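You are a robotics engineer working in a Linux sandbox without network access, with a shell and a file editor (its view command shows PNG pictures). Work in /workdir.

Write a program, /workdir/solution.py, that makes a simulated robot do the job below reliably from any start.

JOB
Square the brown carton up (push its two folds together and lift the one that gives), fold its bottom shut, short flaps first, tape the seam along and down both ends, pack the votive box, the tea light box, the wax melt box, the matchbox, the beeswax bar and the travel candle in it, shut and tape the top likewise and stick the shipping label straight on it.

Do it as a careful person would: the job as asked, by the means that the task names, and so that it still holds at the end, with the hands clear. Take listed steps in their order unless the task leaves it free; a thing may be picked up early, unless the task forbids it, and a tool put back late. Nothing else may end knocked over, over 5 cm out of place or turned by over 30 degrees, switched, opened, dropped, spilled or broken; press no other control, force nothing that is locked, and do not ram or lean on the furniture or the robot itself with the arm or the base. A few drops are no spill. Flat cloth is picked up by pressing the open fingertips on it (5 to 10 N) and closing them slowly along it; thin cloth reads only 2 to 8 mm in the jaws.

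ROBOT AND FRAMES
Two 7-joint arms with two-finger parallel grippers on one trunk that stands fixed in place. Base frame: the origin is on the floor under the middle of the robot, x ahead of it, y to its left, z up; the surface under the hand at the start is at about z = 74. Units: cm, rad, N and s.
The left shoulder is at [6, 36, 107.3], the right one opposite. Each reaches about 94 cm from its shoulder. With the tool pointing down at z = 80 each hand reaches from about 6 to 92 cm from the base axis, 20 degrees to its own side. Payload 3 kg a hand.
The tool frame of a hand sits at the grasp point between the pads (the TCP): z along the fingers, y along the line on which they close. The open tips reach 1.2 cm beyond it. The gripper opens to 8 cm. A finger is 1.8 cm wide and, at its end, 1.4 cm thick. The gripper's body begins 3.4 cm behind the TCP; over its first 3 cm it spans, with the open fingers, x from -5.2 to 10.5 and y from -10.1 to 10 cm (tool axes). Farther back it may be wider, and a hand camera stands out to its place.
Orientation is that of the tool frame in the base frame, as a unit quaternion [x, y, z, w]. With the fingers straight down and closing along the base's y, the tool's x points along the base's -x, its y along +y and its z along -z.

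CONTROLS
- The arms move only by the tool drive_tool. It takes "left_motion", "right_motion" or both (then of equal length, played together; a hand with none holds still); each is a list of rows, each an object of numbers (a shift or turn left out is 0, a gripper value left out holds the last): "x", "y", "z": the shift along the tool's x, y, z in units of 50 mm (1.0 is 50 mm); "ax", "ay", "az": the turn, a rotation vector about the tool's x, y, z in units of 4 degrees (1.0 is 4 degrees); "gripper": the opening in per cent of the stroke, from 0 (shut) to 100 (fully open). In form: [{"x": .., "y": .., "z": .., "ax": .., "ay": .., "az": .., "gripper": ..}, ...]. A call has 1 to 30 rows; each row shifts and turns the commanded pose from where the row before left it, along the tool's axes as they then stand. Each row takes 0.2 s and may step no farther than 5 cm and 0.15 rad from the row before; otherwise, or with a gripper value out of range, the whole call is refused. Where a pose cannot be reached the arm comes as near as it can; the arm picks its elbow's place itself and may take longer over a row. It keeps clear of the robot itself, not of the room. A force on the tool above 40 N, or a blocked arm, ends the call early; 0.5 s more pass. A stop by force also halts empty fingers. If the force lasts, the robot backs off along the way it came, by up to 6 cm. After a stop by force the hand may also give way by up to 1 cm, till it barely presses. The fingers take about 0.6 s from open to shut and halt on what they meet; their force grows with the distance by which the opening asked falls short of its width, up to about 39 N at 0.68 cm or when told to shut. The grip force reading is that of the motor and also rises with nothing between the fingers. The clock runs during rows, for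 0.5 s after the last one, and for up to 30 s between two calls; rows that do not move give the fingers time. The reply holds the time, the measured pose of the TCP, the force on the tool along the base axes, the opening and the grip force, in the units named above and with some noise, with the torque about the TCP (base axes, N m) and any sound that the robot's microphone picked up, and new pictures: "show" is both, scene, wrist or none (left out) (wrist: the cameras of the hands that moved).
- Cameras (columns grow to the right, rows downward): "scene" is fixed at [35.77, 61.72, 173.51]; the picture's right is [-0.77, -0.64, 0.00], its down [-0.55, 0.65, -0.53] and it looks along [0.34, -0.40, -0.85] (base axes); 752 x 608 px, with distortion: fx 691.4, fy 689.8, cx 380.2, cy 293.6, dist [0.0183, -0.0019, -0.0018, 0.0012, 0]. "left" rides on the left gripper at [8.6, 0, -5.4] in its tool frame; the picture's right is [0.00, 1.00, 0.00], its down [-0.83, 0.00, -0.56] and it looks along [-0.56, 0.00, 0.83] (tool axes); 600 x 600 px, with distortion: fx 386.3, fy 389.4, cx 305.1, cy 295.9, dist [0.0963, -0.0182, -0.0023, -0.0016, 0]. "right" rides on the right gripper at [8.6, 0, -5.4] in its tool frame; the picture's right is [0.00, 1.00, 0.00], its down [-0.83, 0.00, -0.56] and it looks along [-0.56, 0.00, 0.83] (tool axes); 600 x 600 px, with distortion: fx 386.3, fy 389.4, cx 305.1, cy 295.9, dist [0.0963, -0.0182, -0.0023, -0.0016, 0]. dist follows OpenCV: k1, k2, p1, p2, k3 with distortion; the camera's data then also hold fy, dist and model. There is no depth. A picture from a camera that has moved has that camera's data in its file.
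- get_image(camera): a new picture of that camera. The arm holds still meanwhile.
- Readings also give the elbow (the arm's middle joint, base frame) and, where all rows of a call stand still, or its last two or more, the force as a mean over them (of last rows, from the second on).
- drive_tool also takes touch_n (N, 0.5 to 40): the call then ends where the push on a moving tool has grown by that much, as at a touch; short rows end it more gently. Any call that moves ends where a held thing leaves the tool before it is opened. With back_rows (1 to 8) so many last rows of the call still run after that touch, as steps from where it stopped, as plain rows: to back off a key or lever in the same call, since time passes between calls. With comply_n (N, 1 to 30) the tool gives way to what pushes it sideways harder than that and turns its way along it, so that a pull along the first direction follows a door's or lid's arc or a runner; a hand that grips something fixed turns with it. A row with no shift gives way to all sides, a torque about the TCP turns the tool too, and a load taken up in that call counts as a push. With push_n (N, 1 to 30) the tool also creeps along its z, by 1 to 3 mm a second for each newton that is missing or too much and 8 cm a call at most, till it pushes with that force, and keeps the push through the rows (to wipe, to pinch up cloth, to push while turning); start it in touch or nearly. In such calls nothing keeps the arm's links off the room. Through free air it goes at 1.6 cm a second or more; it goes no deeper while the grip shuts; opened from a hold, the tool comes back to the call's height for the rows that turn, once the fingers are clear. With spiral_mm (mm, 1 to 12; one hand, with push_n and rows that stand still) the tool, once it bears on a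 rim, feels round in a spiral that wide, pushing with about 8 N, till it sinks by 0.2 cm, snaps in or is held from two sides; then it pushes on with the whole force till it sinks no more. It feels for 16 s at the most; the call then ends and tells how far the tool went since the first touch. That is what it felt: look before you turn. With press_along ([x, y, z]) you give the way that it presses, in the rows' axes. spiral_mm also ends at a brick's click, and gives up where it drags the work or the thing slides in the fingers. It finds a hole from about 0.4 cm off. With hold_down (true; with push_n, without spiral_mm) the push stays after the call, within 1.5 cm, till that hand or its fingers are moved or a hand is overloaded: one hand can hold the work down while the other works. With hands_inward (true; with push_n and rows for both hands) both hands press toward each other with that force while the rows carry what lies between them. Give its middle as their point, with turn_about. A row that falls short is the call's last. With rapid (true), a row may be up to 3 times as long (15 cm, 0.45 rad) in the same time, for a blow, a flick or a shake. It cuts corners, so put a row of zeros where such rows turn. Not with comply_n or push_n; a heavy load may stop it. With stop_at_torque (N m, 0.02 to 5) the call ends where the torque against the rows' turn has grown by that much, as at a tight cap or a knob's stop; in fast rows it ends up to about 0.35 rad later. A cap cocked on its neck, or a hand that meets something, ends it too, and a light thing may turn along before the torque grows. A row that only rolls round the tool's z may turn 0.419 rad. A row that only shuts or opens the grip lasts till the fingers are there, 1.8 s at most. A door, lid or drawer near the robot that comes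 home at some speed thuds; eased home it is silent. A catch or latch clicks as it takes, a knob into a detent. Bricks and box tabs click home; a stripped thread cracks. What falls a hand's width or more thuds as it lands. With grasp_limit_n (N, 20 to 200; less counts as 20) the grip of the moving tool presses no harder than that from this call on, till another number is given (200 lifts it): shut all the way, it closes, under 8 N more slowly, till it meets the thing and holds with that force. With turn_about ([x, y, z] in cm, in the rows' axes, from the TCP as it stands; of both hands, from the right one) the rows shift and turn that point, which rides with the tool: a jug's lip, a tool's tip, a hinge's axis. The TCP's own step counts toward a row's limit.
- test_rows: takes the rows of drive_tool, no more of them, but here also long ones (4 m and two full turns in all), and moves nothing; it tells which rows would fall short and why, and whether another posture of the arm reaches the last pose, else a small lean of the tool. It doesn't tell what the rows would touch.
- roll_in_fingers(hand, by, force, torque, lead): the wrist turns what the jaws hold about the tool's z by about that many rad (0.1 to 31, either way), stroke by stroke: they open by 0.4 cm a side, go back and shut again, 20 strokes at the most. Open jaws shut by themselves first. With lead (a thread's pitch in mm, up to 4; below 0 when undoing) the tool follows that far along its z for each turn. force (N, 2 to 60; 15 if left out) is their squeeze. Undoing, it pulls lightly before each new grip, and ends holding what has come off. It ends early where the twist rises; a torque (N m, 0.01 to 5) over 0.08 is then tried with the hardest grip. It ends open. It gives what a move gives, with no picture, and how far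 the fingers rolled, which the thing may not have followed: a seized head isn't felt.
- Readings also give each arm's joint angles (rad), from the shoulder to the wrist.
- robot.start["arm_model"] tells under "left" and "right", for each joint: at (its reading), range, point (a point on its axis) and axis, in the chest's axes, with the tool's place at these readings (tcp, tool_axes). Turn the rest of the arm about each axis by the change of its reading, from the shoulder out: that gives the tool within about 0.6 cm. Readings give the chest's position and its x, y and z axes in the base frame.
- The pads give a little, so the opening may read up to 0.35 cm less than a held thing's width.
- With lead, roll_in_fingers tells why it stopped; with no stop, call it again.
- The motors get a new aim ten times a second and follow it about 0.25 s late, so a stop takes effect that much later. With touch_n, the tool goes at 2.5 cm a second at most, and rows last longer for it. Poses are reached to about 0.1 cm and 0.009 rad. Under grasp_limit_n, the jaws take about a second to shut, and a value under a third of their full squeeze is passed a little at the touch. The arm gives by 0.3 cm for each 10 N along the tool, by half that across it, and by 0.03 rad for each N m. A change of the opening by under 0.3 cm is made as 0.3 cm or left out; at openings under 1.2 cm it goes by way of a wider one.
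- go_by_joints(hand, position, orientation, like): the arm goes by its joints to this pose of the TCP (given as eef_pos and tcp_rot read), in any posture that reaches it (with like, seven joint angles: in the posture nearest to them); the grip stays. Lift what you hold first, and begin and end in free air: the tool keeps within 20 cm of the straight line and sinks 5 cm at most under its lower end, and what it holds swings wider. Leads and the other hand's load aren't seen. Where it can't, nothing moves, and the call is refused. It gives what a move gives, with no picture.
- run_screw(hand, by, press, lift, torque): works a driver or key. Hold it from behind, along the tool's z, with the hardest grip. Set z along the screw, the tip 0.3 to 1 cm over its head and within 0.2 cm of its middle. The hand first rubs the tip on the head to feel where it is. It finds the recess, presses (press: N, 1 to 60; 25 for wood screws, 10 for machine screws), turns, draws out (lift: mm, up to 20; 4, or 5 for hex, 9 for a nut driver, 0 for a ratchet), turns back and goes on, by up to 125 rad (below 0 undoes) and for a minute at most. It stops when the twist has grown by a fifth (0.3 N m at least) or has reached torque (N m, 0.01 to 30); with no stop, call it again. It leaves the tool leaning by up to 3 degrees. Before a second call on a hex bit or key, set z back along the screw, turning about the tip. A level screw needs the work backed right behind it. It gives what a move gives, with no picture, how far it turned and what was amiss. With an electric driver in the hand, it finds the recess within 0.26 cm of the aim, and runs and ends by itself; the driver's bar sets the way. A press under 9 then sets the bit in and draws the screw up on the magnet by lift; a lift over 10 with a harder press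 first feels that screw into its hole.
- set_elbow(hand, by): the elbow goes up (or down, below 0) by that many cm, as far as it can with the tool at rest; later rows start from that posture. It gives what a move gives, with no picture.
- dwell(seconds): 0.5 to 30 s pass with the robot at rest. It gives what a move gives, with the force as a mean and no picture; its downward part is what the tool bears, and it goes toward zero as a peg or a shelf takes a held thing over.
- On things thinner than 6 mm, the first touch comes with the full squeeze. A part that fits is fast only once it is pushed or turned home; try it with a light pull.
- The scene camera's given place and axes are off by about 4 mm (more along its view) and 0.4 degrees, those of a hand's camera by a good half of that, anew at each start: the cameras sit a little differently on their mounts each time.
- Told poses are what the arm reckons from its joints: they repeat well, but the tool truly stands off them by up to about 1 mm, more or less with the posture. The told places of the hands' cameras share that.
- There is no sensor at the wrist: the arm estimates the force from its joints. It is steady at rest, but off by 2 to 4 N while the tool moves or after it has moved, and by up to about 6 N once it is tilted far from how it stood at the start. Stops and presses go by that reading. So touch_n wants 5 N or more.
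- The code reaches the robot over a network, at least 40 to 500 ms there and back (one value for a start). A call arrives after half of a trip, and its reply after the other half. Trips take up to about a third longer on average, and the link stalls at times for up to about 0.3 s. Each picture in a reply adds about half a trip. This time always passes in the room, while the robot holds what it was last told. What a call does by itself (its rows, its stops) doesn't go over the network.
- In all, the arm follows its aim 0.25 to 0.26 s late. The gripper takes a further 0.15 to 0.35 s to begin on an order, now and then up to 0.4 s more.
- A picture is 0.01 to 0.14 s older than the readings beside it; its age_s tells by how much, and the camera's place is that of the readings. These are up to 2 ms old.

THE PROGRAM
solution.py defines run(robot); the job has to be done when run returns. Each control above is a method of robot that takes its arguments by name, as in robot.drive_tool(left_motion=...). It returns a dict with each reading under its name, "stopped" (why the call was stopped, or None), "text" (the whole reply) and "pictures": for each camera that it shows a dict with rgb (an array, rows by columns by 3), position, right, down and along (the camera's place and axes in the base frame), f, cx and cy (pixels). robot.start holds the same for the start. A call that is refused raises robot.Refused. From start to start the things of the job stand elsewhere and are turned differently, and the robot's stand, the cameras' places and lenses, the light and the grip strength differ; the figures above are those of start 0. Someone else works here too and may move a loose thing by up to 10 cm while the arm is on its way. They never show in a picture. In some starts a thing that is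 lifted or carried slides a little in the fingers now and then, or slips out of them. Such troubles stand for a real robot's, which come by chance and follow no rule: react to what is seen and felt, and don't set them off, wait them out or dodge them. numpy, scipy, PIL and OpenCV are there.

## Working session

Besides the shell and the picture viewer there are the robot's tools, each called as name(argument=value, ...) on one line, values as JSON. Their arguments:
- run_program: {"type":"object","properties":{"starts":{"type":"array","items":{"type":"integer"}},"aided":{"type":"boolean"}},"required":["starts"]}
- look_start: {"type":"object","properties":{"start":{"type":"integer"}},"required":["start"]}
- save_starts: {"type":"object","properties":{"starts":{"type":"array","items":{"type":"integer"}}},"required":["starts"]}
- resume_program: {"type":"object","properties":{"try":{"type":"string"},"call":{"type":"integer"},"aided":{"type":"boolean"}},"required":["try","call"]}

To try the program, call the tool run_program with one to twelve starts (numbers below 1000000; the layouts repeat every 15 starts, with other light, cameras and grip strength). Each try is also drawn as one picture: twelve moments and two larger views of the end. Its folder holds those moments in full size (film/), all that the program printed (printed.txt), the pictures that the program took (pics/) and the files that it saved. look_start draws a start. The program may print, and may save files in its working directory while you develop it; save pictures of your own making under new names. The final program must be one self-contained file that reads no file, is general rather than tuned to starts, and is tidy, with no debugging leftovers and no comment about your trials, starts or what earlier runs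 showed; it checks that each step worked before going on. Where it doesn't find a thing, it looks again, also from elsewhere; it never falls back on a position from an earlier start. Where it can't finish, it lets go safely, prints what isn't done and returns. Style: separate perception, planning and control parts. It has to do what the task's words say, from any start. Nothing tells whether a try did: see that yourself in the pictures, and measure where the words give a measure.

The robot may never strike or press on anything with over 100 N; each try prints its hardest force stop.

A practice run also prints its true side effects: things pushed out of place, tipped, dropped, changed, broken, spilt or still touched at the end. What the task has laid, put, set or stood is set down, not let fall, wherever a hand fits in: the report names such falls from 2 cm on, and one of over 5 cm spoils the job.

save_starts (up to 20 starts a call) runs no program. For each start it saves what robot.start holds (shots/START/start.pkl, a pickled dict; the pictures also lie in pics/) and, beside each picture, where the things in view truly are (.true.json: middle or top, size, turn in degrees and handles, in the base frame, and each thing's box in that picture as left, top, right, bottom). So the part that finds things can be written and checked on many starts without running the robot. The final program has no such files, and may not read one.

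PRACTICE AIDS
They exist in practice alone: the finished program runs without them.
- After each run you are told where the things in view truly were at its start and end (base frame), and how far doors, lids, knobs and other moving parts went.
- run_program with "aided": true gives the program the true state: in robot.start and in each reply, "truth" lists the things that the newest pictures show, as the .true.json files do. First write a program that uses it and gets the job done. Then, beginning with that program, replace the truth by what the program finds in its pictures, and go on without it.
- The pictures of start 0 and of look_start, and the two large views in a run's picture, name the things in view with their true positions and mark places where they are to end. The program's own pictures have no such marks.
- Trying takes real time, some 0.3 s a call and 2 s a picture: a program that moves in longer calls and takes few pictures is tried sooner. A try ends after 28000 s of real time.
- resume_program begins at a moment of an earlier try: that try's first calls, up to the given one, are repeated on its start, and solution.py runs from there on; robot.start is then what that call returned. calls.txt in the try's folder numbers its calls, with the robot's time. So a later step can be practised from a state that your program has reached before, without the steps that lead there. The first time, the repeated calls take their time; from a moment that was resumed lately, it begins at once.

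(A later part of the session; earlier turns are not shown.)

```bash
cd /workdir; cat dev/e_job.py
```

```text
from d_control import *  #D
from b_see import *  #D


# ======================================================================================================================
# The job: look, plan, act, and check each step
# ======================================================================================================================

PARK = {LEFT: Pose([44, 46, 110], DOWN, 8), RIGHT: Pose([44, -36, 110], DOWN, 8)}
GOODS_LOOKS = [((56, 44, 120), (72, 44)), ((58, 22, 116), (78, 22)), ((58, 62, 116), (76, 60)),
               ((70, 46, 114), (78, 36)), ((44, 36, 114), (62, 36)), ((58, 12, 118), (72, -4))]
CARTON_LOOKS = [((54, 14, 122), (72, 7)), ((52, 28, 120), (70, 18)), ((58, 6, 118), (74, -4))]
TOOL_LOOKS = [((56, -26, 120), (74, -26)), ((60, -42, 114), (78, -38)), ((58, -12, 116), (76, -18)), ((48, -34, 114), (68, -30))]


class Job:
    """What is known of the table, and the steps that change it."""

    def __init__(self, robot):
        self.arms = Arms(robot)
        self.white, self.goods, self.packed = {}, {}, []
        self.carton = self.gun = self.station = self.table_end = None
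        self.put_back = None

    # Looking ----------------------------------------------------------------------------------------------------------

    def view(self, hand):
        reply = self.arms.picture(hand)
        view = View(reply, hand, self.white.get(hand))
        self.white[hand] = view.white
        keep(reply, hand, view)  #D
        return view

    def look(self, hand, eye, target):
        self.arms.rise(106, [hand])
        self.arms.jump(hand, eye_pose(eye, (*target, TABLE)[:3]))
        return self.view(hand)

    def park(self, hand):
        self.arms.rise(106, [hand])
        self.arms.jump(hand, PARK[hand])

    def gun_parts(self):
        return [self.gun.carry(part) for part in GUN_PARTS] if self.gun else []

    def loose_parts(self):
        return self.gun_parts() + [pose.carry(good_shape(name)) for name, pose in self.goods.items()]

    def lookalikes(self):
        """What has a colour like that of card."""
        return self.gun_parts()[1:2] + [pose.carry(good_shape(name)) for name, pose in self.goods.items() if name in (CANDLE, BEESWAX)]

    def note_goods(self, view):
        """Update the places of the goods on the table that this view shows, and give their names."""
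        found = find_goods(view, [name for name in SLOTS if name not in self.packed], self.gun_parts() + self.carton_cover())
        self.goods.update(found)
        return set(found)

    def carton_cover(self):
        return self.carton.parts() if isinstance(self.carton, StandingCarton) else []

    def find_goods(self, names):
        missing = set(names)
        for eye, target in GOODS_LOOKS:
            missing -= self.note_goods(self.look(LEFT, eye, target))
            if not missing:
                return
        for name in missing:
            self.goods.pop(name, None)
        raise Failed(f"the {' and the '.join(sorted(missing))} cannot be found")

    def find_gun(self):
        for eye, target in TOOL_LOOKS:
            gun, quality = fit_gun([self.look(RIGHT, eye, target)], self.gun)
            cmp_flat("red tape gun", gun, quality)  #D
            if quality > 0.55:
                self.gun = gun
                return
        raise Failed("the tape gun cannot be found")

    def find_label(self):
        for eye, target in TOOL_LOOKS:
            label, quality = fit_label(self.look(RIGHT, eye, target))
            cmp_flat("shipping label", label, quality)  #D
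            if quality > 0.8:
                return label
        raise Failed("the label cannot be found")

    def find_carton(self, guess, offsets=((-20, 22), (-24, 19), (-8, 28)), hands=HANDS):
        """Fit the carton to views from both sides, and from other places if it does not fit."""
        standing = isinstance(guess, StandingCarton)
        middle = guess.rim.p if standing else guess.middle
        for x, y in offsets:
            eyes = {hand: (max(middle[0] + x, 40), np.clip(middle[1], 0, 16) + SIDE[hand] * y, max(middle[2] + 23, 112)) for hand in hands}
            views = [self.look(hand, eye, middle - 3 * Z) for hand, eye in eyes.items()]
            carton, quality = (fit_standing_carton(views, guess, self.lookalikes()) if standing
                               else fit_lying_carton(views, guess, self.lookalikes()))
            cmp_carton(carton, quality, views)  #D
            if quality > 0.5 and carton.values[0] > TABLE_EDGE:
                self.carton = carton
                return carton
        raise Failed("the carton is not where or as it should be")

    def confirm_carton(self):
        """From just above the carton: has anybody moved it since it was looked at?"""
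        share = agreement([self.view(hand) for hand in HANDS], self.carton.parts(), self.lookalikes())
        if share < 0.8: say(f"confirm {share:.2f}")  #D
        if share < 0.2:
            raise Failed("the carton has moved")

    # Trying again -----------------------------------------------------------------------------------------------------

    def let_go(self):
        """Put back what a hand holds, and take both hands clear."""
        for hand in HANDS:
            self.arms.forget_aim(hand)
        put_back, self.put_back = self.put_back, None
        try:
            if put_back:
                put_back()
        except Failed as why:
            print("Could not put a thing back:", why)
        for hand in HANDS:
            if put_back is None or self.arms.jaw(hand) < 1.5:
                self.arms.set_jaw(hand, min(self.arms.jaw(hand) + 1.2, 8))
        self.arms.follow({hand: [self.arms.aim[hand].backed(4)] for hand in HANDS}, step=1)
        self.arms.rise(108)

    def persist(self, step, *arguments, tries=3):
        """Do a step that begins by looking and ends by checking, anew where it fails."""
        for _ in range(tries - 1):
            try:
                return step(*arguments)
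            except Failed as why:
                print(f"Trying again: {why}")
                failed(self)  #D
                self.let_go()
        return step(*arguments)

    # The goods --------------------------------------------------------------------------------------------------------

    def pick(self, name, grip):
        """Hover over the good, look at it once more, and take it."""
        arms, good = self.arms, self.goods[name]
        hover = (good * grip).backed(8).opened(8)
        high = hover.at_height(max(hover.p[2], 99 if self.carton_cover() else 90))
        high = high.shifted(max(0, 2 - spare_reach(LEFT, high)) * unit(SHOULDER[LEFT] - high.p))
        arms.rise(high.p[2], [LEFT])
        arms.swing({LEFT: [high, hover]})
        before = dict(self.goods)
        seen = self.note_goods(self.view(LEFT))
        cmp_flat(name, self.goods[name] if name in seen else None, 0)  #D
        if name not in seen or any(np.linalg.norm(self.goods[n].p - before[n].p) > 2.2 for n in seen & set(before)):
            raise Failed(f"things are not where they were near the {name}")
        turn = 0 if name == CANDLE else wrap(self.goods[name].yaw - good.yaw, 90 if name == VOTIVE else 180)
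        self.goods[name] = Pose.level(*self.goods[name].p, good.yaw + turn)
        grasp = self.goods[name] * grip
        self.put_back = lambda: self.drop_off(name, grasp)
        grasp_good(arms, name, grasp)

    def drop_off(self, name, grasp):
        """Take the good that is in the fingers back to where it stood."""
        if self.arms.jaw(LEFT) > 1.5:
            if np.linalg.norm((self.arms.aim[LEFT].p - grasp.p)[:2]) > 4:
                self.arms.rise(99, [LEFT])
                self.arms.swing({LEFT: [grasp.opened(None).at_height(95)]})
            set_down(self.arms, name, grasp.opened(None))

    def move_good(self, name, grip, place):
        self.pick(name, grip)
        goal = (place * grip).opened(None)
        height = 99 if self.carton_cover() else goal.p[2] + 7
        self.arms.rise(height, [LEFT])
        self.arms.swing({LEFT: [goal.at_height(height)]}, step=3, turn=6)
        set_down(self.arms, name, goal)
        self.put_back, self.goods[name] = None, place
        self.arms.move(LEFT, self.arms.aim[LEFT].backed(6), step=1.5)

    def packing_obstacles(self):
        return cloud(self.carton_cover() or StandingCarton(True, *self.station.p[:2], 0, 90, 0, -58, 0, -58).parts())

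    def plan_fetch(self, awkward):
        """The move of one good that brings those named nearer to being ready for packing."""
        present, reserved = cloud(self.carton.parts() + self.gun_parts()), self.packing_obstacles()
        if not self.carton_cover():
            reserved = np.vstack([reserved, cloud(self.carton.shifted(4 * self.carton.across).parts())])
        return plan_fetch(awkward, self.goods, present, reserved, self.table_end)

    def lay_out_goods(self):
        """While the carton is still flat, fetch the goods that the hand could not get at once it stands."""
        for _ in range(8):
            hidden = hidden_goods(self.goods, self.packing_obstacles())
            fetch = hidden and self.plan_fetch(hidden)
            if not fetch:
                return
            try:
                self.move_good(*fetch)
            except Failed as why:
                print(f"Trying again: {why}")
                failed(self)  #D
                self.let_go()
            self.find_goods(SLOTS)

    def pack_good(self, name):
        arms = self.arms
        for _ in range(4):
            self.find_goods([name])
            merit, grip = packing_grip(name, self.goods[name], np.vstack([self.packing_obstacles(), goods_cloud(self.goods, name)]))
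            if merit > 0:
                break
            fetch = self.plan_fetch([name])
            if not fetch:
                raise Failed(f"there is no way to take the {name}")
            self.move_good(*fetch)
        else:
            raise Failed(f"there is no room to take the {name}")
        self.pick(name, grip)
        goal = (slot_pose(self.carton, name) * grip_on(name, *SLOTS[name][2:])).opened(None)
        arms.rise(99, [LEFT])
        arms.swing({LEFT: [goal.at_height(99)]}, step=3, turn=6)
        set_down(arms, name, goal)
        self.put_back = None
        self.packed.append(name)
        del self.goods[name]
        if name == TEA:
            push_aside(arms, self.carton.floor)
        arms.shift(LEFT, 4 * Z, step=1)
        arms.rise(101, [LEFT])
        see_packed(self, name)  #D

    def pack(self):
        self.persist(self.flare)
        self.park(RIGHT)
        for name in SLOTS:
            self.persist(self.pack_good, name, tries=4)

    # The carton -------------------------------------------------------------------------------------------------------

    def survey(self):
        self.find_gun()
        self.park(RIGHT)
        self.table_end = find_table_end(self.look(LEFT, *GOODS_LOOKS[0]))
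        self.find_goods(SLOTS)
        self.table_end = max(self.table_end, *(good.p[1] + 3 for good in self.goods.values()))
        say(f"end {self.table_end:.1f}")  #D
        for eye, target in CARTON_LOOKS:
            view = self.look(LEFT, eye, target)
            guess = find_flat_carton(view)
            carton, quality = fit_lying_carton([view], guess, self.lookalikes(), flat=True) if guess else (None, 0.0)
            cmp_carton(carton, quality, [view]) if guess else None  #D
            if quality > 0.6:
                self.carton, self.station = carton, plan_station(self.gun, cloud(self.gun_parts()))
                return
        raise Failed("the carton cannot be found")

    def open_up(self):
        carton = self.find_carton(self.carton)
        for _ in range(2):
            if carton.skew < 6 and plan_lane(carton, cloud(self.loose_parts()))[1] < 0.7:
                by = plan_drag(carton, cloud(self.loose_parts()))
                say(f"drag {by[:2]}")  #D
                drag_flat_carton(self.arms, carton, by)
                carton = self.find_carton(carton.shifted(by))
        if carton.skew < 25:
            lane = plan_lane(carton, cloud(self.loose_parts()))[2]
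            self.arms.swing({hand: [pose.shifted(22 * Z), pose.shifted(12 * Z)] for hand, pose in fold_fingers(carton, lane).items()})
            self.confirm_carton()
            by = plan_opening_shift(carton, cloud(self.loose_parts()))
            open_folds(self.arms, carton, fold_fingers(carton, lane), by)
            if self.find_carton(carton.shifted(by, 38)).skew < 25:
                raise Failed("the carton did not open")

    def square(self):
        if self.carton.skew < 25:
            self.persist(self.open_up)
        elif self.find_carton(self.carton).skew < 25:
            raise Failed("the carton has fallen flat")
        if self.carton.skew < 70:
            set_creases(self.arms, self.carton, self.confirm_carton)
            if self.find_carton(self.carton.shifted(0, 83)).skew < 70:
                raise Failed("the carton does not stay square")

    def stand(self):
        carton = self.find_carton(self.carton)
        self.station = plan_station(self.gun, cloud(self.loose_parts()))
        self.park(LEFT)
        stand_up(self.arms, carton, self.station, self.confirm_carton)
        self.find_carton(StandingCarton(False, *self.station.p[:2], 0, carton.skew, 0, 0, 0, 0))

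    def shut(self):
        """Shut the upper end, which the left hand then holds down."""
        carton = self.find_carton(self.carton)
        long = carton.flaps[[LEFT_FLAP, RIGHT_FLAP]]
        if min(long) > 72:
            return hold_seam(self.arms, carton.top)
        if max(long) < 20:
            fold_short_flaps(self.arms, carton, self.confirm_carton)
            carton = self.find_carton(carton.with_flaps(78, long.mean()))
            if min(carton.flaps[[FAR_FLAP, NEAR_FLAP]]) < 45:
                raise Failed("a short flap did not stay down")
        shut_long_flaps(self.arms, carton, self.confirm_carton)
        carton = self.find_carton(carton.with_flaps(90, 90), ((-4, 30), (4, 28), (-10, 32)), [RIGHT])
        if min(carton.flaps[[LEFT_FLAP, RIGHT_FLAP]]) < 70:
            raise Failed("a long flap is not shut")

    def pick_gun(self):
        for _ in range(3):
            self.find_gun()
            grasp = gun_grasp(self.gun)
            self.arms.swing({RIGHT: [grasp.opened(8).shifted(28 * Z), grasp.opened(8).shifted(13 * Z)]})
            gun, quality = fit_gun([self.view(RIGHT)], self.gun)
            cmp_flat("red tape gun", gun, quality)  #D
            if quality > 0.5 and gun.apart(self.gun) < 2.5:
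                self.gun, grasp = gun, gun_grasp(gun)
                take_gun(self.arms, grasp.opened(6))
                return grasp
        raise Failed("the tape gun does not stay where it was seen")

    def shut_and_tape(self):
        self.shut()
        top, grasp = self.carton.top, self.pick_gun()
        self.put_back = lambda: return_gun(self.arms, grasp, top)
        self.arms.move(RIGHT, grasp.shifted(26 * Z), step=2.5)
        Taping(self.arms, top).lay()
        self.put_back = None
        return_gun(self.arms, grasp, top)
        self.arms.shift(LEFT, 4 * Z, step=1)
        if min(self.find_carton(self.carton).flaps[[LEFT_FLAP, RIGHT_FLAP]]) < 72:
            raise Failed("the tape does not hold the flaps")

    def turn_upright(self):
        self.station = plan_station(self.gun, cloud(self.loose_parts()))
        turn_over(self.arms, self.find_carton(self.carton), self.station, self.confirm_carton)
        self.find_carton(StandingCarton(True, *self.station.p[:2], 0, 90, 0, 0, 0, 0))

    def flare(self):
        carton = self.find_carton(self.carton)
        flare_long_flaps(self.arms, carton, self.confirm_carton)
        if max(self.find_carton(carton.with_flaps(0, -58)).flaps[[LEFT_FLAP, RIGHT_FLAP]]) > -40:
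            raise Failed("the long flaps do not stay out of the way")

    def pick_label(self, place):
        arms, label = self.arms, self.find_label()
        pinch = label_pinch(label)
        hover = pinch.shifted(17 * Z - 8 * label.R[:, 0])
        for posture in LABEL_POSTURES:
            arms.jump(RIGHT, hover, posture)
            if arms.reaches(RIGHT, [pinch.shifted(-5 * label.R[:, 0]), pinch, hover, laying_pose(place, 58), laying_pose(place, 14)]):
                break
        seen, quality = fit_label(self.view(RIGHT))
        cmp_flat("shipping label", seen, quality)  #D
        if quality < 0.6 or seen.apart(label) > 2.5:
            raise Failed("the label is not where it was seen")
        take_label(arms, between(label, seen, 0.5))

    def put_label_on(self):
        arms, top = self.arms, self.find_carton(self.carton).top
        place = top * Pose.level(0, -3.5, 0, 0)
        arms.swing({LEFT: [Pose(top.at(0, 14, 16), tool_axes(-Z, top.R[:, 1]), 8)]})
        hold_left_flap(arms, top)
        self.pick_label(place)
        self.view(RIGHT)  #D
        stick_label(arms, place)
        smooth_label(arms, place)
        arms.shift(LEFT, 4 * Z, step=1)
        self.park(LEFT)
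        stuck, quality = fit_label(self.look(RIGHT, place.at(-14, -8, 28), place.p), top.p[2])
        cmp_flat("shipping label", stuck, quality); say(f"label off {top.local(stuck.p).round(1)} {stuck.yaw - top.yaw:.1f}" if stuck else "")  #D
        if quality < 0.6 or stuck.apart(place) > 3:
            raise Failed("the label does not lie straight on the carton")


def run(robot):
    job = Job(robot)
    steps = [("find the things", job.survey, 2),
             ("lay the goods out", job.lay_out_goods, 2),
             ("square the carton up", job.square, 3),
             ("stand it bottom up", job.stand, 3),
             ("shut and tape the bottom", job.shut_and_tape, 3),
             ("turn the carton over", job.turn_upright, 3),
             ("pack the goods", job.pack, 1),
             ("shut and tape the top", job.shut_and_tape, 3),
             ("stick the label on", job.put_label_on, 2)]
    steps = restore(job, steps)  #D
    for done, (what, step, tries) in enumerate(steps):
        if stage(job, what): return  #D
        try:
            job.persist(step, tries=tries)
        except Failed as why:
            failed(job)  #D
            print(f"Stopped: {why}. Not done: {'; '.join(what for what, _, _ in steps[done:])}.")
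            job.let_go()
            return
    job.park(RIGHT)
    print("The carton is packed, taped and labelled.")
```

```bash
cd /workdir; sed -n 1,330p dev/d_control.py
```

```text
from c_plan import *  #D
from b_see import reported_pose  #D
from dbg2 import *  #D


# ======================================================================================================================
# Control: pose-level moves on top of the robot's controls, and the skills that are made of them
# ======================================================================================================================

class Arms:
    """Both hands. `aim` is the pose that each was last told, from which the next rows start."""

    def __init__(self, robot):
        self.robot, self.reply, self.sounds = robot, robot.start, []
        self.aim = {hand: self.pose(hand) for hand in HANDS}

    def call(self, control, **arguments):
        """Call a control of the robot and note what the microphone picked up."""
        try:
            reply = getattr(self.robot, control)(**arguments)
        except self.robot.Refused as why:
            raise Stopped(f"{control} was refused: {why}") from why
        finally:  #D
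            count(control)  #D
        for line in reply["text"].splitlines():
            if line.startswith("heard:"):
                self.sounds += line[len("heard:"):].replace(",", " ").split()
        return reply

    def pose(self, hand):
        return reported_pose(self.reply, hand)

    def force(self, hand):
        return np.array(self.reply[hand + "_force"], float)

    def torque(self, hand):
        return np.array(self.reply[hand + "_torque"], float)

    def jaw(self, hand):
        return self.reply[hand + "_gripper_width"]

    def heard(self):
        """The sounds since this was last asked."""
        sounds, self.sounds = self.sounds, []
        return sounds

    def picture(self, hand):
        """A new picture, together with the latest readings."""
        return {**self.reply, **self.call("get_image", camera=hand)}

    def forget_aim(self, hand):
        self.aim[hand] = self.pose(hand)

    def _rows(self, hand, poses):
        rows, last = [], self.aim[hand]
        for pose in poses:
            shift = last.local(pose.p) / 5
            spin = Rotation.from_matrix(last.R.T @ pose.R).as_rotvec() / math.radians(4)
            row = dict(zip(("x", "y", "z", "ax", "ay", "az"), map(float, np.r_[shift, spin])))
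            if pose.jaw is not None:
                row["gripper"] = float(np.clip(pose.jaw * 12.5, 0, 100))
            rows.append(row)
            last = pose
        return rows

    def _fill(self, ways, step, turn):
        """Subdivide the hands' waypoints alike, so that no row is longer than asked."""
        filled, last = {hand: [] for hand in ways}, dict(self.aim)
        for k in range(max(map(len, ways.values()))):
            goal = {hand: way[min(k, len(way) - 1)] for hand, way in ways.items()}
            rows = max(math.ceil(max(np.linalg.norm(goal[h].p - last[h].p) / step,
                                     turn_between(last[h].R, goal[h].R) / turn, 1) - 1e-6) for h in ways)
            for hand in ways:
                filled[hand] += [between(last[hand], goal[hand], (i + 1) / rows) for i in range(rows)]
            last = goal
        return filled

    def follow(self, ways, step=4.0, turn=7.5, **options):
        """Drive each hand through its waypoints; gives why that ended early, or None."""
        ways = self._fill(ways, step, turn)
        for first in range(0, max(map(len, ways.values())), 30):
            part = {hand: way[first:first + 30] for hand, way in ways.items()}
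            self.reply = self.call("drive_tool", **{h + "_motion": self._rows(h, w) for h, w in part.items()}, **options)
            why = self.reply["stopped"] or next((line for line in self.reply["text"].splitlines() if "out of reach" in line), None)
            for hand, way in part.items():
                self.aim[hand] = self.pose(hand) if why or "push_n" in options else way[-1].opened(None)
            if why:
                note(self, why)  #D
                return why
        return None

    def drive(self, ways, **options):
        """As follow, where an early end is a failure."""
        why = self.follow(ways, **options)
        if why:
            raise Stopped(why)

    def move(self, hand, *poses, **options):
        self.drive({hand: list(poses)}, **options)

    def shift(self, hand, by, **options):
        self.move(hand, self.aim[hand].shifted(by), **options)

    def press(self, hand, poses, force, toward, **options):
        """Follow the poses while pushing in a base-frame direction."""
        along = [float(v) for v in self.aim[hand].R.T @ unit(toward)]
        self.move(hand, *poses, push_n=force, press_along=along, **options)

    def travel(self, ways, **options):
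        """A move through free air that ends exactly at its goals."""
        self.drive(ways, **options)
        for hand in ways:
            self.forget_aim(hand)
        off = {hand: way[-1:] for hand, way in ways.items() if way[-1].apart(self.aim[hand]) > 0.2}
        if off:
            self.drive(off)
        for hand, way in ways.items():
            if way[-1].apart(self.pose(hand)) > 1:
                self.forget_aim(hand)
                raise Stopped(f"the {hand} hand does not reach {np.round(way[-1].p)}")

    def swing(self, ways, **options):
        """As travel, with the wrists turning toward the first waypoints the way that they can."""
        self.travel({hand: swing_over(hand, self.aim[hand], way[0]) + way[1:] for hand, way in ways.items()}, **options)

    def reaches(self, hand, poses):
        """Whether the arm could go through these poses from its present posture."""
        return "fall short" not in self.call("test_rows", **{hand + "_motion": self._rows(hand, poses)})["text"]

    def jump(self, hand, pose, posture=None):
        """Take the empty hand through high, free air to a pose, and the arm to a posture: a plain one if none is given."""
        try:
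            self.reply = self.call("go_by_joints", hand=hand, position=pose.p.tolist(),
                                   orientation=Rotation.from_matrix(pose.R).as_quat().tolist(),
                                   like=np.radians(posture or plain_posture(hand, pose)).tolist())
            self.forget_aim(hand)
            if self.reply["stopped"]:
                raise Stopped(self.reply["stopped"])
        except Stopped as why:
            note(self, why)  #D
            self.swing({hand: [pose]})
        if pose.jaw is not None and abs(self.jaw(hand) - pose.jaw) > 0.5:
            self.set_jaw(hand, pose.jaw)

    def set_jaw(self, hand, width, **options):
        self.follow({hand: [self.aim[hand].opened(width)]}, **options)

    def rise(self, height, hands=HANDS):
        """Lift the hands that are below that height, and draw them in a little if they are stretched out."""
        ways = {}
        for hand in hands:
            if self.aim[hand].p[2] < height - 1:
                goal = self.aim[hand].at_height(height)
                ways[hand] = [goal.shifted(max(0, 3 - spare_reach(hand, goal)) * unit(SHOULDER[hand] - goal.p))]
        if ways:
            self.follow(ways)


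def drag_flat_carton(arms, carton, by):
    """Slide the flat carton under the open fingertips of the left hand."""
    pose = Pose(carton.middle * [1, 1, 0] + (TABLE + 1.3 + TIP) * Z, tool_axes(-Z, -carton.axis), 8)
    arms.swing({LEFT: [pose.shifted(15 * Z), pose.shifted(0.5 * Z)]})
    arms.press(LEFT, [arms.aim[LEFT]] * 8, 14, -Z)
    arms.press(LEFT, [arms.aim[LEFT].shifted(by)], 14, -Z, step=0.5)
    arms.shift(LEFT, 3 * Z, step=1)


def open_folds(arms, carton, fingers, by):
    """Push the folds together, lift the right one, slide the carton `by`, and take its walls up to square."""
    axis, across = carton.axis, carton.across

    def raise_fold(start, end, force):
        way = [arms.aim[RIGHT].shifted(carton.fold(skew) - carton.fold(start)) for skew in sweep(start, end, 2)]
        arms.press(RIGHT, way, force, across)
        if (arms.aim[RIGHT].p - way[-1].p) @ across > 3.5:
            raise Failed("the fold slipped off the fingers")

    def at_fold(skew):
        lane = (fingers[RIGHT].p - carton.hinge) @ axis
        return Pose(carton.fold(skew) + by + lane * axis - across + (0.6 - ramp(skew, 50, 80)) * Z, fingers[RIGHT].R)

    arms.travel({hand: [pose.shifted(3 * Z)] for hand, pose in fingers.items()})
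    arms.drive({hand: [pose] for hand, pose in fingers.items()}, step=1)
    arms.drive({LEFT: [fingers[LEFT].shifted(-0.3 * across)], RIGHT: [fingers[RIGHT].shifted(1.3 * across)]}, step=0.5)
    skew = carton.skew
    if skew < 6:
        arms.press(RIGHT, [arms.aim[RIGHT]] * 12, 29, across)
        arms.press(RIGHT, [arms.aim[RIGHT].shifted(2 * Z)], 29, across, step=0.15)
        skew = 8.5
    raise_fold(skew, max(skew + 2, 22), 16)
    raise_fold(max(skew + 2, 22), 46, 9)
    arms.shift(LEFT, 0.3 * Z, step=0.2)
    arms.drive({hand: [arms.aim[hand].shifted(by)] for hand in HANDS}, step=1)
    upright = arms.aim[LEFT]
    arms.move(LEFT, *[upright.turned(axis, -tilt, upright.at(-0.9, 0, TIP)).shifted(max(0, 1.8 * sin(tilt) - 0.25) * Z - 1.2 * sin(tilt) * across)
                      for tilt in sweep(0, 28, 4)])
    arms.move(RIGHT, *map(at_fold, sweep(50, 92, 2)))
    arms.move(RIGHT, *map(at_fold, sweep(92, 46, 3)))
    arms.drive({LEFT: [arms.aim[LEFT].shifted(2 * across + 6 * Z)], RIGHT: [arms.aim[RIGHT].shifted(6 * Z - 3 * across)]}, step=2)


def set_creases(arms, carton, confirm):
    """Take the raised fold far over to the left, so that the walls spring back to square."""
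    across, brace = carton.across, brace_pose(carton)
    carton = carton.shifted(-0.2 * across)

    def arc(start, end, sink):
        return [hook_pose(carton, skew, sink) for skew in sweep(start, end, 2.5)]

    def pressed(start, end, force):
        off = arms.aim[RIGHT].p - hook_pose(carton, start).p
        arms.press(RIGHT, [pose.shifted(off) for pose in arc(start, end, 0)], force, -Z)

    hook = hook_pose(carton, carton.skew, -0.4)
    arms.swing({LEFT: [brace.shifted(22 * Z + 3 * across), brace.shifted(8 * Z + 2 * across)],
                RIGHT: [hook.shifted(14 * Z - 3 * across), hook.shifted(8 * Z - 3 * across)]})
    confirm()
    arms.drive({LEFT: [brace.shifted(0.3 * Z + 1.5 * across)], RIGHT: [hook.shifted(1.2 * Z - 1.8 * across)]}, step=2)
    arms.move(LEFT, brace, step=0.4)
    arms.move(RIGHT, hook, step=0.5)
    arms.move(RIGHT, *arc(carton.skew, max(carton.skew + 2, 60), -0.1), *arc(max(carton.skew + 2, 60), 78, 0.1))
    arms.press(RIGHT, [arms.aim[RIGHT]] * 6, 22, -Z)
    arms.shift(LEFT, 2.0 * across + 0.3 * Z, step=0.5)
    pressed(78, 94, 22)
    arms.move(LEFT, arms.aim[LEFT].shifted(2 * across + 6 * Z), arms.aim[LEFT].shifted(12 * across + 14 * Z), arms.aim[LEFT].shifted(24 * across + 26 * Z - 6 * X))
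    pressed(94, 105, 12)
    arms.move(RIGHT, *arc(105, 120, 0.1), *arc(120, 137, 0))
    arms.move(RIGHT, *arc(137, 110, 0), *arc(110, 95, -0.2))
    arms.shift(RIGHT, Z - 2 * across, step=0.4)
    arms.shift(RIGHT, 5 * Z)


def stand_up(arms, carton, station, confirm):
    """Pinch the upper bottom flap of the lying tube, let the tube hang from it, and stand it on its top flaps."""
    axis, across, e1, e2 = carton.axis, carton.across, station.R[:, 0], station.R[:, 1]
    crease = carton.fold(carton.skew) + LONG / 2 * across + CARD / 2 * Z - DEPTH / 2 * axis
    pinch = Pose(crease - (FLAP - 1.8) * axis, tool_axes(axis, -across), 5)
    arms.swing({RIGHT: [pinch.shifted(14 * Z - 9 * axis), pinch.shifted(-6 * axis)]})
    confirm()
    arms.move(RIGHT, pinch, step=1.5)
    arms.set_jaw(RIGHT, 0)
    arms.shift(RIGHT, 16 * Z, step=2)
    crease = station.at(-SHORT / 2 * cos(carton.skew), -SHORT / 2, FLAP + DEPTH)
    stood = Pose(crease + (FLAP - 1.8) * Z - CARD / 2 * e2, tool_axes(-Z, -e1))
    hanging = stood.turned(e1, 3, crease)
    arms.move(RIGHT, Pose(arms.aim[RIGHT].p, tool_axes(-Z, -across)), hanging.shifted(7.5 * Z), step=2, turn=6)
    arms.move(RIGHT, hanging.shifted(0.1 * Z), stood, step=0.8, turn=3)
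    arms.set_jaw(RIGHT, 4)
    arms.shift(RIGHT, 8 * Z)


def fold_short_flaps(arms, carton, confirm):
    """Bend both short flaps far in, so that they stay nearly shut."""
    rim, (e1, e2, _) = carton.rim, carton.rim.R.T
    first = {LEFT: carton.flaps[FAR_FLAP] - 18, RIGHT: carton.flaps[NEAR_FLAP] - 18}

    def touch(hand, angle):
        end, tilt, yaw = (1, 14 * ramp(angle, 20, 90) - 2, 35) if hand == LEFT else (-1, 38, 30)
        R = rot(e2, end * tilt) @ tool_axes(-Z, end * (cos(yaw) * e2 + sin(yaw) * e1))
        return on_flap(rim.at(end * LONG / 2, -end * 0.8, -0.4), -end * e1, R, max(angle, first[hand]), 5.4 - ramp(angle, 10, 70))

    ready, start = {hand: touch(hand, first[hand]) for hand in HANDS}, min(first.values())
    aside = {LEFT: 18 * e2 - 3 * e1, RIGHT: -18 * e2}
    arms.swing({hand: [pose.shifted(8 * Z + aside[hand]), pose.shifted(6 * Z)] for hand, pose in ready.items()})
    confirm()
    arms.drive({hand: [pose] for hand, pose in ready.items()}, step=2)
    arms.drive({hand: [touch(hand, angle) for angle in (*sweep(start, 135, 5), *sweep(135, 55, 6))] for hand in HANDS})
    arms.drive({LEFT: [arms.aim[LEFT].shifted(12 * Z - 2 * e1)], RIGHT: [arms.aim[RIGHT].shifted(12 * Z - 12 * e1)]})


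def shut_long_flaps(arms, carton, confirm):
    """Shut the long flaps and leave the left hand holding both down.

    They would jam on the corners of the short flaps, so the left hand keeps those flat till the right flap is over them.
    """
    rim, (e1, e2, _) = carton.rim, carton.rim.R.T
    left, right = carton.flaps[[LEFT_FLAP, RIGHT_FLAP]]
    hold = Pose.placing([0, 0, TIP], rim.at(0, 3.6, -0.3), rot(e1, -4) @ tool_axes(-Z, e2), 8)
    pinch = Pose(rim.at(-LONG / 2 + 0.7, -SHORT / 2 - CARD / 2, 6), tool_axes(e1, Z))

    def rolled(angle):
        return pinch.turned(e1, -angle, rim.at(0, -SHORT / 2, 0))

    def straddle(angle, reach=4.2):
        out = -(reach if angle > 0 else FLAP) * sin(angle)
        touch = rim.at(-2, SHORT / 2 + CARD * cos(angle) + out, reach * cos(angle) + CARD * sin(angle))
        return Pose.placing([0, 0, TIP], touch - 4 * e2, rot(e2, 18) @ tool_axes(-Z, -e1), 8)

    first = rolled(right).opened(4.5)
    arms.swing({LEFT: [hold.shifted(15 * Z)], RIGHT: [first.shifted(-9 * e1 + 10 * Z - 6 * e2), first.shifted(-7 * e1 + 3 * Z)]})
    confirm()
    if max(left, right) < 22:
        arms.move(LEFT, hold.shifted(4 * Z), hold, step=1.5)
    arms.move(RIGHT, first.shifted(-5 * e1), first, step=2)
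    arms.set_jaw(RIGHT, 0)
    arms.move(RIGHT, *map(rolled, sweep(right, 50, 5)))
    ready = straddle(left).shifted(1.8 * e2)
    arms.move(LEFT, hold.shifted(12 * Z), ready.shifted(8 * Z))
    arms.move(RIGHT, *map(rolled, sweep(50, 73, 5)))
    arms.move(LEFT, ready, step=2)
    arms.move(LEFT, *map(straddle, sweep(left - 5, 72, 5)))
    arms.set_jaw(RIGHT, 1.6)
    arms.shift(RIGHT, -6 * e1, step=1.5)
    arms.move(LEFT, *map(straddle, (78, 85, 90)))
    level = Pose(arms.aim[RIGHT].p - 12 * e2 + 4 * Z, pinch.R)
    arms.move(RIGHT, level, Pose(level.p + 4 * e1 - 12 * e2 + 6 * Z, rot(e2, -40) @ tool_axes(-Z, -e2)))
    tips = arms.aim[LEFT].at(0, 0, TIP)
    arms.press(LEFT, [arms.aim[LEFT].turned(e2, -angle, tips) for angle in sweep(0, 47, 4)], 20, -Z)
    arms.press(LEFT, [arms.aim[LEFT]] * 6, 25, -Z, hold_down=True)


def hold_seam(arms, top):
    """Hold down long flaps that already lie shut."""
    e1, e2, _ = top.R.T
    hold = Pose.placing([0, 0, TIP], top.at(-2, 0, 0.2), rot(e2, -29) @ tool_axes(-Z, -e1), 8)
    arms.swing({LEFT: [hold.shifted(15 * Z), hold.shifted(3 * Z)]})
    arms.move(LEFT, hold, step=0.7)
    arms.press(LEFT, [arms.aim[LEFT]] * 8, 25, -Z, hold_down=True)


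def hold_left_flap(arms, top):
    """Take the left hand off the seam and hold the carton down beside it."""
    e1, e2, _ = top.R.T
    side = Pose.placing([0.9, 0, TIP], top.at(0, 6.3, 0), rot(e1, -35) @ tool_axes(-Z, e2), 8)
    lifted = arms.aim[LEFT].shifted(4 * Z)
    arms.move(LEFT, lifted, step=0.7)
    arms.travel({LEFT: [lifted.shifted(14 * e2 + 2 * Z), side.shifted(10 * e2 + 6 * Z), side.shifted(3 * Z)]})
    arms.move(LEFT, side.shifted(0.2 * Z), step=0.7)
    arms.press(LEFT, [arms.aim[LEFT]] * 8, 22, -Z, hold_down=True)
```

```bash
cd /workdir; sed -n 330,560p dev/d_control.py
```

```text
class Taping:
    """One strip from the gun in the right hand: up the far wall, along the seam toward the robot, down the near wall.

    The gun rips as tape pays out and snaps as it is cut. It twists in the jaws if pressed hard, so its pressure is
    set by how far the hand is told into the card, and it passes both corners with room to spare.
    """

    END, TAIL = LONG / 2 + CARD, 5.0

    def __init__(self, arms, top):
        self.arms, self.top, self.grip, self.handle = arms, top, GUN_GRASP, arms.jaw(RIGHT)
        self.e1, self.e2 = top.R[:, 0], top.R[:, 1]
        self.attached = False

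    def gun(self, along, height, slope):
        return gun_frame(self.top.at(along, 0, height), -self.e1, slope) * self.grip

    def roller(self):
        return self.top.local((self.arms.pose(RIGHT) * self.grip.inverse()).p)

    def roll(self, *stations, **options):
        """Take the roller through places (along, height, slope); gives whether tape paid out on the way."""
        self.arms.move(RIGHT, *[self.gun(*station) for station in stations], **options)
        return self.listen()

    def listen(self):
        tlog(self, "")  #D
        sounds = [sound for sound in self.arms.heard() if sound in ("rip", "snap")]
        self.attached = sounds[-1] == "rip" if sounds else self.attached
        if abs(self.arms.jaw(RIGHT) - self.handle) > 0.3:
            raise Failed("the gun has turned in the fingers")
        return "rip" in sounds

    def lay(self):
        self.up_far_wall()
        self.along_seam()
        self.down_near_wall()
        self.cut()

    def up_far_wall(self):
        arms, wall, low = self.arms, self.END + ROLLER_RADIUS, -self.TAIL - 0.2
        start = self.gun(wall + 2.5, low, 87)
        arms.travel({RIGHT: [start.shifted(-14 * self.e2 + 4 * Z), start]}, step=2.5, turn=5)
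        self.roll((wall + 1.2, low, 87), step=0.7)
        free = arms.torque(RIGHT) @ self.e2
        for along in sweep(wall + 1.2, wall - 2.4, 0.3):
            if self.roll((along, low, 87)) or free - arms.torque(RIGHT) @ self.e2 > 0.3:
                break
        else:
            raise Failed("the roller does not meet the far wall")
        say("|touch")  #D
        for bite in (1.0, 1.5, 2.0):
            self.roll((along - bite, low + 0.3 * bite, 87), step=0.3)
            if self.attached:
                break
        if not self.roll((along - bite, ROLLER_RADIUS + 0.8, 87), step=0.5):
            raise Failed("no tape was laid on the far wall")

    def along_seam(self):
        say("|top")  #D
        self.roll((self.END - 0.7, ROLLER_RADIUS + 0.8, 87), (self.END - 0.9, ROLLER_RADIUS - 0.3, 87), step=0.4)
        for along, slope in ((self.END - 1.2, 87), (self.END - 2.0, 88), (5, 95)):
            self.roll((along, self.roller()[2] - 0.3, slope), step=0.6)
        # The roller now bears on the top, whose height is known: that tells where the handle really sits in the jaws.
        self.grip = self.grip.shifted((ROLLER_RADIUS - 0.05 - self.roller()[2]) * X)
        hold_left_flap(self.arms, self.top)
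        height = ROLLER_RADIUS - 0.4
        if not self.roll((0, height, 80), (-5, height, 80), (1 - self.END, height, 70), step=0.6):
            raise Failed("no tape was laid along the seam")

    def down_near_wall(self):
        say("|near")  #D
        arms, clear, height = self.arms, -self.END - ROLLER_RADIUS - 1.0, ROLLER_RADIUS - 0.2
        self.roll((-self.END - 0.4, height, 68), (clear, height, 65), step=0.4)
        self.roll(*[(clear, 0.2, slope) for slope in sweep(65, 0, 5)], (clear, -0.5, 0))
        arms.press(RIGHT, [arms.aim[RIGHT].shifted(-0.7 * Z)], 8, self.e1, step=0.07)
        self.listen()
        if self.roller()[2] > -0.6:
            raise Failed("the roller is caught on the near corner")
        arms.shift(RIGHT, (-self.TAIL - self.roller()[2]) * Z, step=0.5)
        if not self.listen():
            raise Failed("no tape was laid on the near wall")

    def cut(self):
        """Tip the gun about its roller till the blade crosses the taut tape."""
        say("|cut")  #D
        arms = self.arms
        axle = (arms.aim[RIGHT] * self.grip.inverse()).p
        for turn in (30, 10, 10, 5, 5, 5, 5, 5):
            if not self.attached:
                break
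            arms.move(RIGHT, *[arms.aim[RIGHT].turned(self.e2, angle, axle).shifted(-angle / 200 * Z) for angle in sweep(0, turn, 3)])
            self.listen()
        if self.attached:
            raise Failed("the tape was not cut")
        arms.shift(RIGHT, -4 * self.e1, step=0.8)
        arms.forget_aim(RIGHT)


def take_gun(arms, grasp):
    arms.move(RIGHT, grasp.shifted(4 * Z), grasp, step=1.5)
    arms.set_jaw(RIGHT, 0)
    if not 1.7 < arms.jaw(RIGHT) < 2.7:
        raise Failed("the fingers did not close on the gun's handle")
    arms.shift(RIGHT, 3 * Z, step=1)


def return_gun(arms, grasp, top):
    """Bring the gun round the right side of the carton and lay it where it was taken."""
    arms.shift(RIGHT, -14 * top.R[:, 1] + 6 * top.R[:, 0] + 8 * Z, step=2.5)
    halfway = Pose([55, -22, 108], between(arms.aim[RIGHT], grasp, 0.5).R)
    arms.travel({RIGHT: [halfway, grasp.shifted(22 * Z), grasp.shifted(3 * Z)]}, step=2.5, turn=5)
    arms.follow({RIGHT: [grasp.shifted(0.1 * Z)]}, step=0.5)
    arms.set_jaw(RIGHT, 6)
    arms.shift(RIGHT, 8 * Z)


def turn_over(arms, carton, station, confirm):
    """Clamp the long walls and roll the carton onto its taped bottom.

    Fingertips hold only where they lie nearly flat on the wall; a hand that is pitched down more merely backs it.
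    """
    depth, half = 8.4, SHORT / 2 + CARD
    start, end = carton.top.shifted(-(depth + 0.15) * Z), station.shifted((depth - 0.1) * Z)

    def hands(axle, roll, left_pitch, right_pitch, play=-0.6):
        e1, e2, upper = axle.R[:, 0], axle.R[:, 1], 0.9 * Z
        left, right = tool_axes(-e2, Z), rot(e2, roll) @ tool_axes(e2, -Z)
        return {hand: Pose.placing(upper @ R + [0, 0, TIP], axle.p + SIDE[hand] * (half + play) * e2 + upper, rot(e1, SIDE[hand] * pitch) @ R, jaw)
                for hand, R, pitch, jaw in ((LEFT, left, left_pitch, 0), (RIGHT, right, right_pitch, 8))}

    def ways(*stages):
        return {hand: [hands(*stage)[hand] for stage in stages] for hand in HANDS}

    for hand in HANDS:
        arms.jump(hand, Pose(start.at(-2, 23 * SIDE[hand], 24), tool_axes(-Z, SIDE[hand] * Y)))
    arms.travel({hand: [pose.shifted(14 * Z), pose.shifted(5 * Z)] for hand, pose in hands(start, 0, 8, 42, 4).items()})
    confirm()
    arms.travel(ways((start, 0, 8, 42, 3)))
    arms.drive(ways((start, 0, 8, 42)), step=0.5)
    up, over = start.at_height(TABLE + 23), end.at_height(TABLE + 23)
    arms.drive(ways((up, 0, 8, 42)), step=1.5)
    arms.drive(ways(*[(up, 0, 8, pitch) for pitch in sweep(42, 0, 4)], *[(up, 0, pitch, 0) for pitch in sweep(8, 25, 4)]))
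    arms.drive(ways(*[(between(up, over, roll / 180), roll, 25, 0) for roll in sweep(0, 180, 5)], (over, 180, 25, 4), (over, 180, 25, 9)))
    arms.drive(ways((end.shifted(2 * Z), 180, 25, 9)), step=1.5)
    arms.drive(ways((end, 180, 25, 9)), step=0.4)
    arms.drive(ways((end, 180, 25, 9, 3)), step=0.6)
    arms.drive(ways((end.shifted(26 * Z), 180, 25, 25, 12)))


def flare_long_flaps(arms, carton, confirm):
    """Bend the long flaps far out, so that they stay clear of the hand that packs."""
    rim, (e1, e2, _) = carton.rim, carton.rim.R.T
    first = {LEFT: -carton.flaps[LEFT_FLAP] - 10, RIGHT: -carton.flaps[RIGHT_FLAP] - 10}

    def touch(hand, bend):
        side = SIDE[hand]
        R = rot(e1, -side * 15) @ tool_axes(-Z, side * e2)
        return on_flap(rim.at(0, side * (SHORT / 2 + CARD), 0), side * e2, R, max(bend, first[hand]), 6)

    ready = {hand: touch(hand, first[hand]) for hand in HANDS}
    arms.swing({hand: [pose.shifted(12 * Z + 8 * SIDE[hand] * e2), pose.shifted(5 * Z)] for hand, pose in ready.items()})
    confirm()
    arms.drive({hand: [pose] for hand, pose in ready.items()}, step=1.5)
    arms.drive({hand: [touch(hand, bend) for bend in (*sweep(min(first.values()), 115, 5), *sweep(115, 50, 6))] for hand in HANDS})
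    arms.drive({hand: [arms.aim[hand].shifted(10 * Z)] for hand in HANDS})


def grasp_good(arms, name, grasp):
    """Close on the good from the hover, and lift it off the table."""
    arms.move(LEFT, grasp.backed(4), grasp, step=1.5)
    arms.set_jaw(LEFT, 0, grasp_limit_n=20)
    if not SIZE[name][1] - 0.7 < arms.jaw(LEFT) < grasp.jaw - 0.5:
        raise Failed(f"the fingers did not close on the {name}")
    arms.shift(LEFT, 3 * Z + unit(SHOULDER[LEFT] - grasp.p), step=1)


def set_down(arms, name, goal):
    """Lower the held good till it bears on what is under it, and let it go."""
    arms.travel({LEFT: [goal.shifted(2.5 * Z)]}, step=2)
    if arms.jaw(LEFT) < SIZE[name][1] - 0.7:
        raise Failed(f"the {name} slipped out of the fingers")
    if not arms.follow({LEFT: [goal.shifted(0.5 * Z)]}, step=0.4, touch_n=10):
        arms.follow({LEFT: [goal.shifted(-0.8 * Z)]}, step=0.12, touch_n=7)
    say(f"{name[:3]}{arms.pose(LEFT).p[2] - goal.p[2]:.1f}")  #D
    arms.set_jaw(LEFT, arms.jaw(LEFT) + 1.5)


def push_aside(arms, floor):
    """Push the box just set down to the right wall, where the hand has no room to set it."""
    R = arms.aim[LEFT].R
    start, end = Pose(floor.at(0, 5.0, 4.2), R), Pose(floor.at(0, 1.2, 4.2), R)
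    arms.shift(LEFT, 3.7 * Z, step=1)
    arms.move(LEFT, start.shifted(2.5 * Z).opened(0), start, step=1)
    arms.move(LEFT, end, step=0.5)
    arms.shift(LEFT, floor.R[:, 1] + Z, step=1)


def take_label(arms, label):
    """Pinch the label's free end and peel it off the feeder."""
    forward, pinch = label.R[:, 0], label_pinch(label)
    arms.travel({RIGHT: [pinch.shifted(-5 * forward - 0.5 * Z)]})
    arms.move(RIGHT, pinch.shifted(-0.5 * Z), pinch, step=1)
    arms.set_jaw(RIGHT, 0)
    rep(arms, "label")  #D
    arms.shift(RIGHT, -2 * forward + 2 * Z, step=0.4)
    arms.shift(RIGHT, -5 * forward + 14 * Z, step=1)


def stick_label(arms, place):
    """Set the label's far end on the carton, lay it down toward the robot, and slide the finger out from under it."""
    e1, first = place.R[:, 0], laying_pose(place, 58)
    arms.travel({RIGHT: [first.shifted(6 * Z), first.shifted(Z)]}, step=2.5)
    arms.move(RIGHT, first, step=0.4)
    arms.move(RIGHT, *[laying_pose(place, slope) for slope in sweep(58, 14.5, 3)])
    arms.move(RIGHT, *[arms.aim[RIGHT].shifted(0.25 * Z).opened(1.6)] * 2)
    arms.shift(RIGHT, -4.5 * e1, step=0.3)
    arms.shift(RIGHT, -3 * e1 + 8 * Z, step=1)


def smooth_label(arms, label):
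    """Stroke the label down from end to end with the shut fingertips."""
    e1 = label.R[:, 0]
    start = Pose.placing([0.9, 0, TIP], label.at(LABEL_LENGTH / 2 - 1.5, -1, 0), rot(e1, 20) @ label_axes(e1, 90), 0)
    arms.travel({RIGHT: [start.shifted(8 * Z), start.shifted(0.6 * Z)]})
    arms.press(RIGHT, [arms.aim[RIGHT]] * 6, 8, -Z)
    arms.press(RIGHT, [arms.aim[RIGHT].shifted((3 - LABEL_LENGTH) * e1)], 8, -Z, step=0.4)
    arms.shift(RIGHT, 6 * Z, step=1.5)
```

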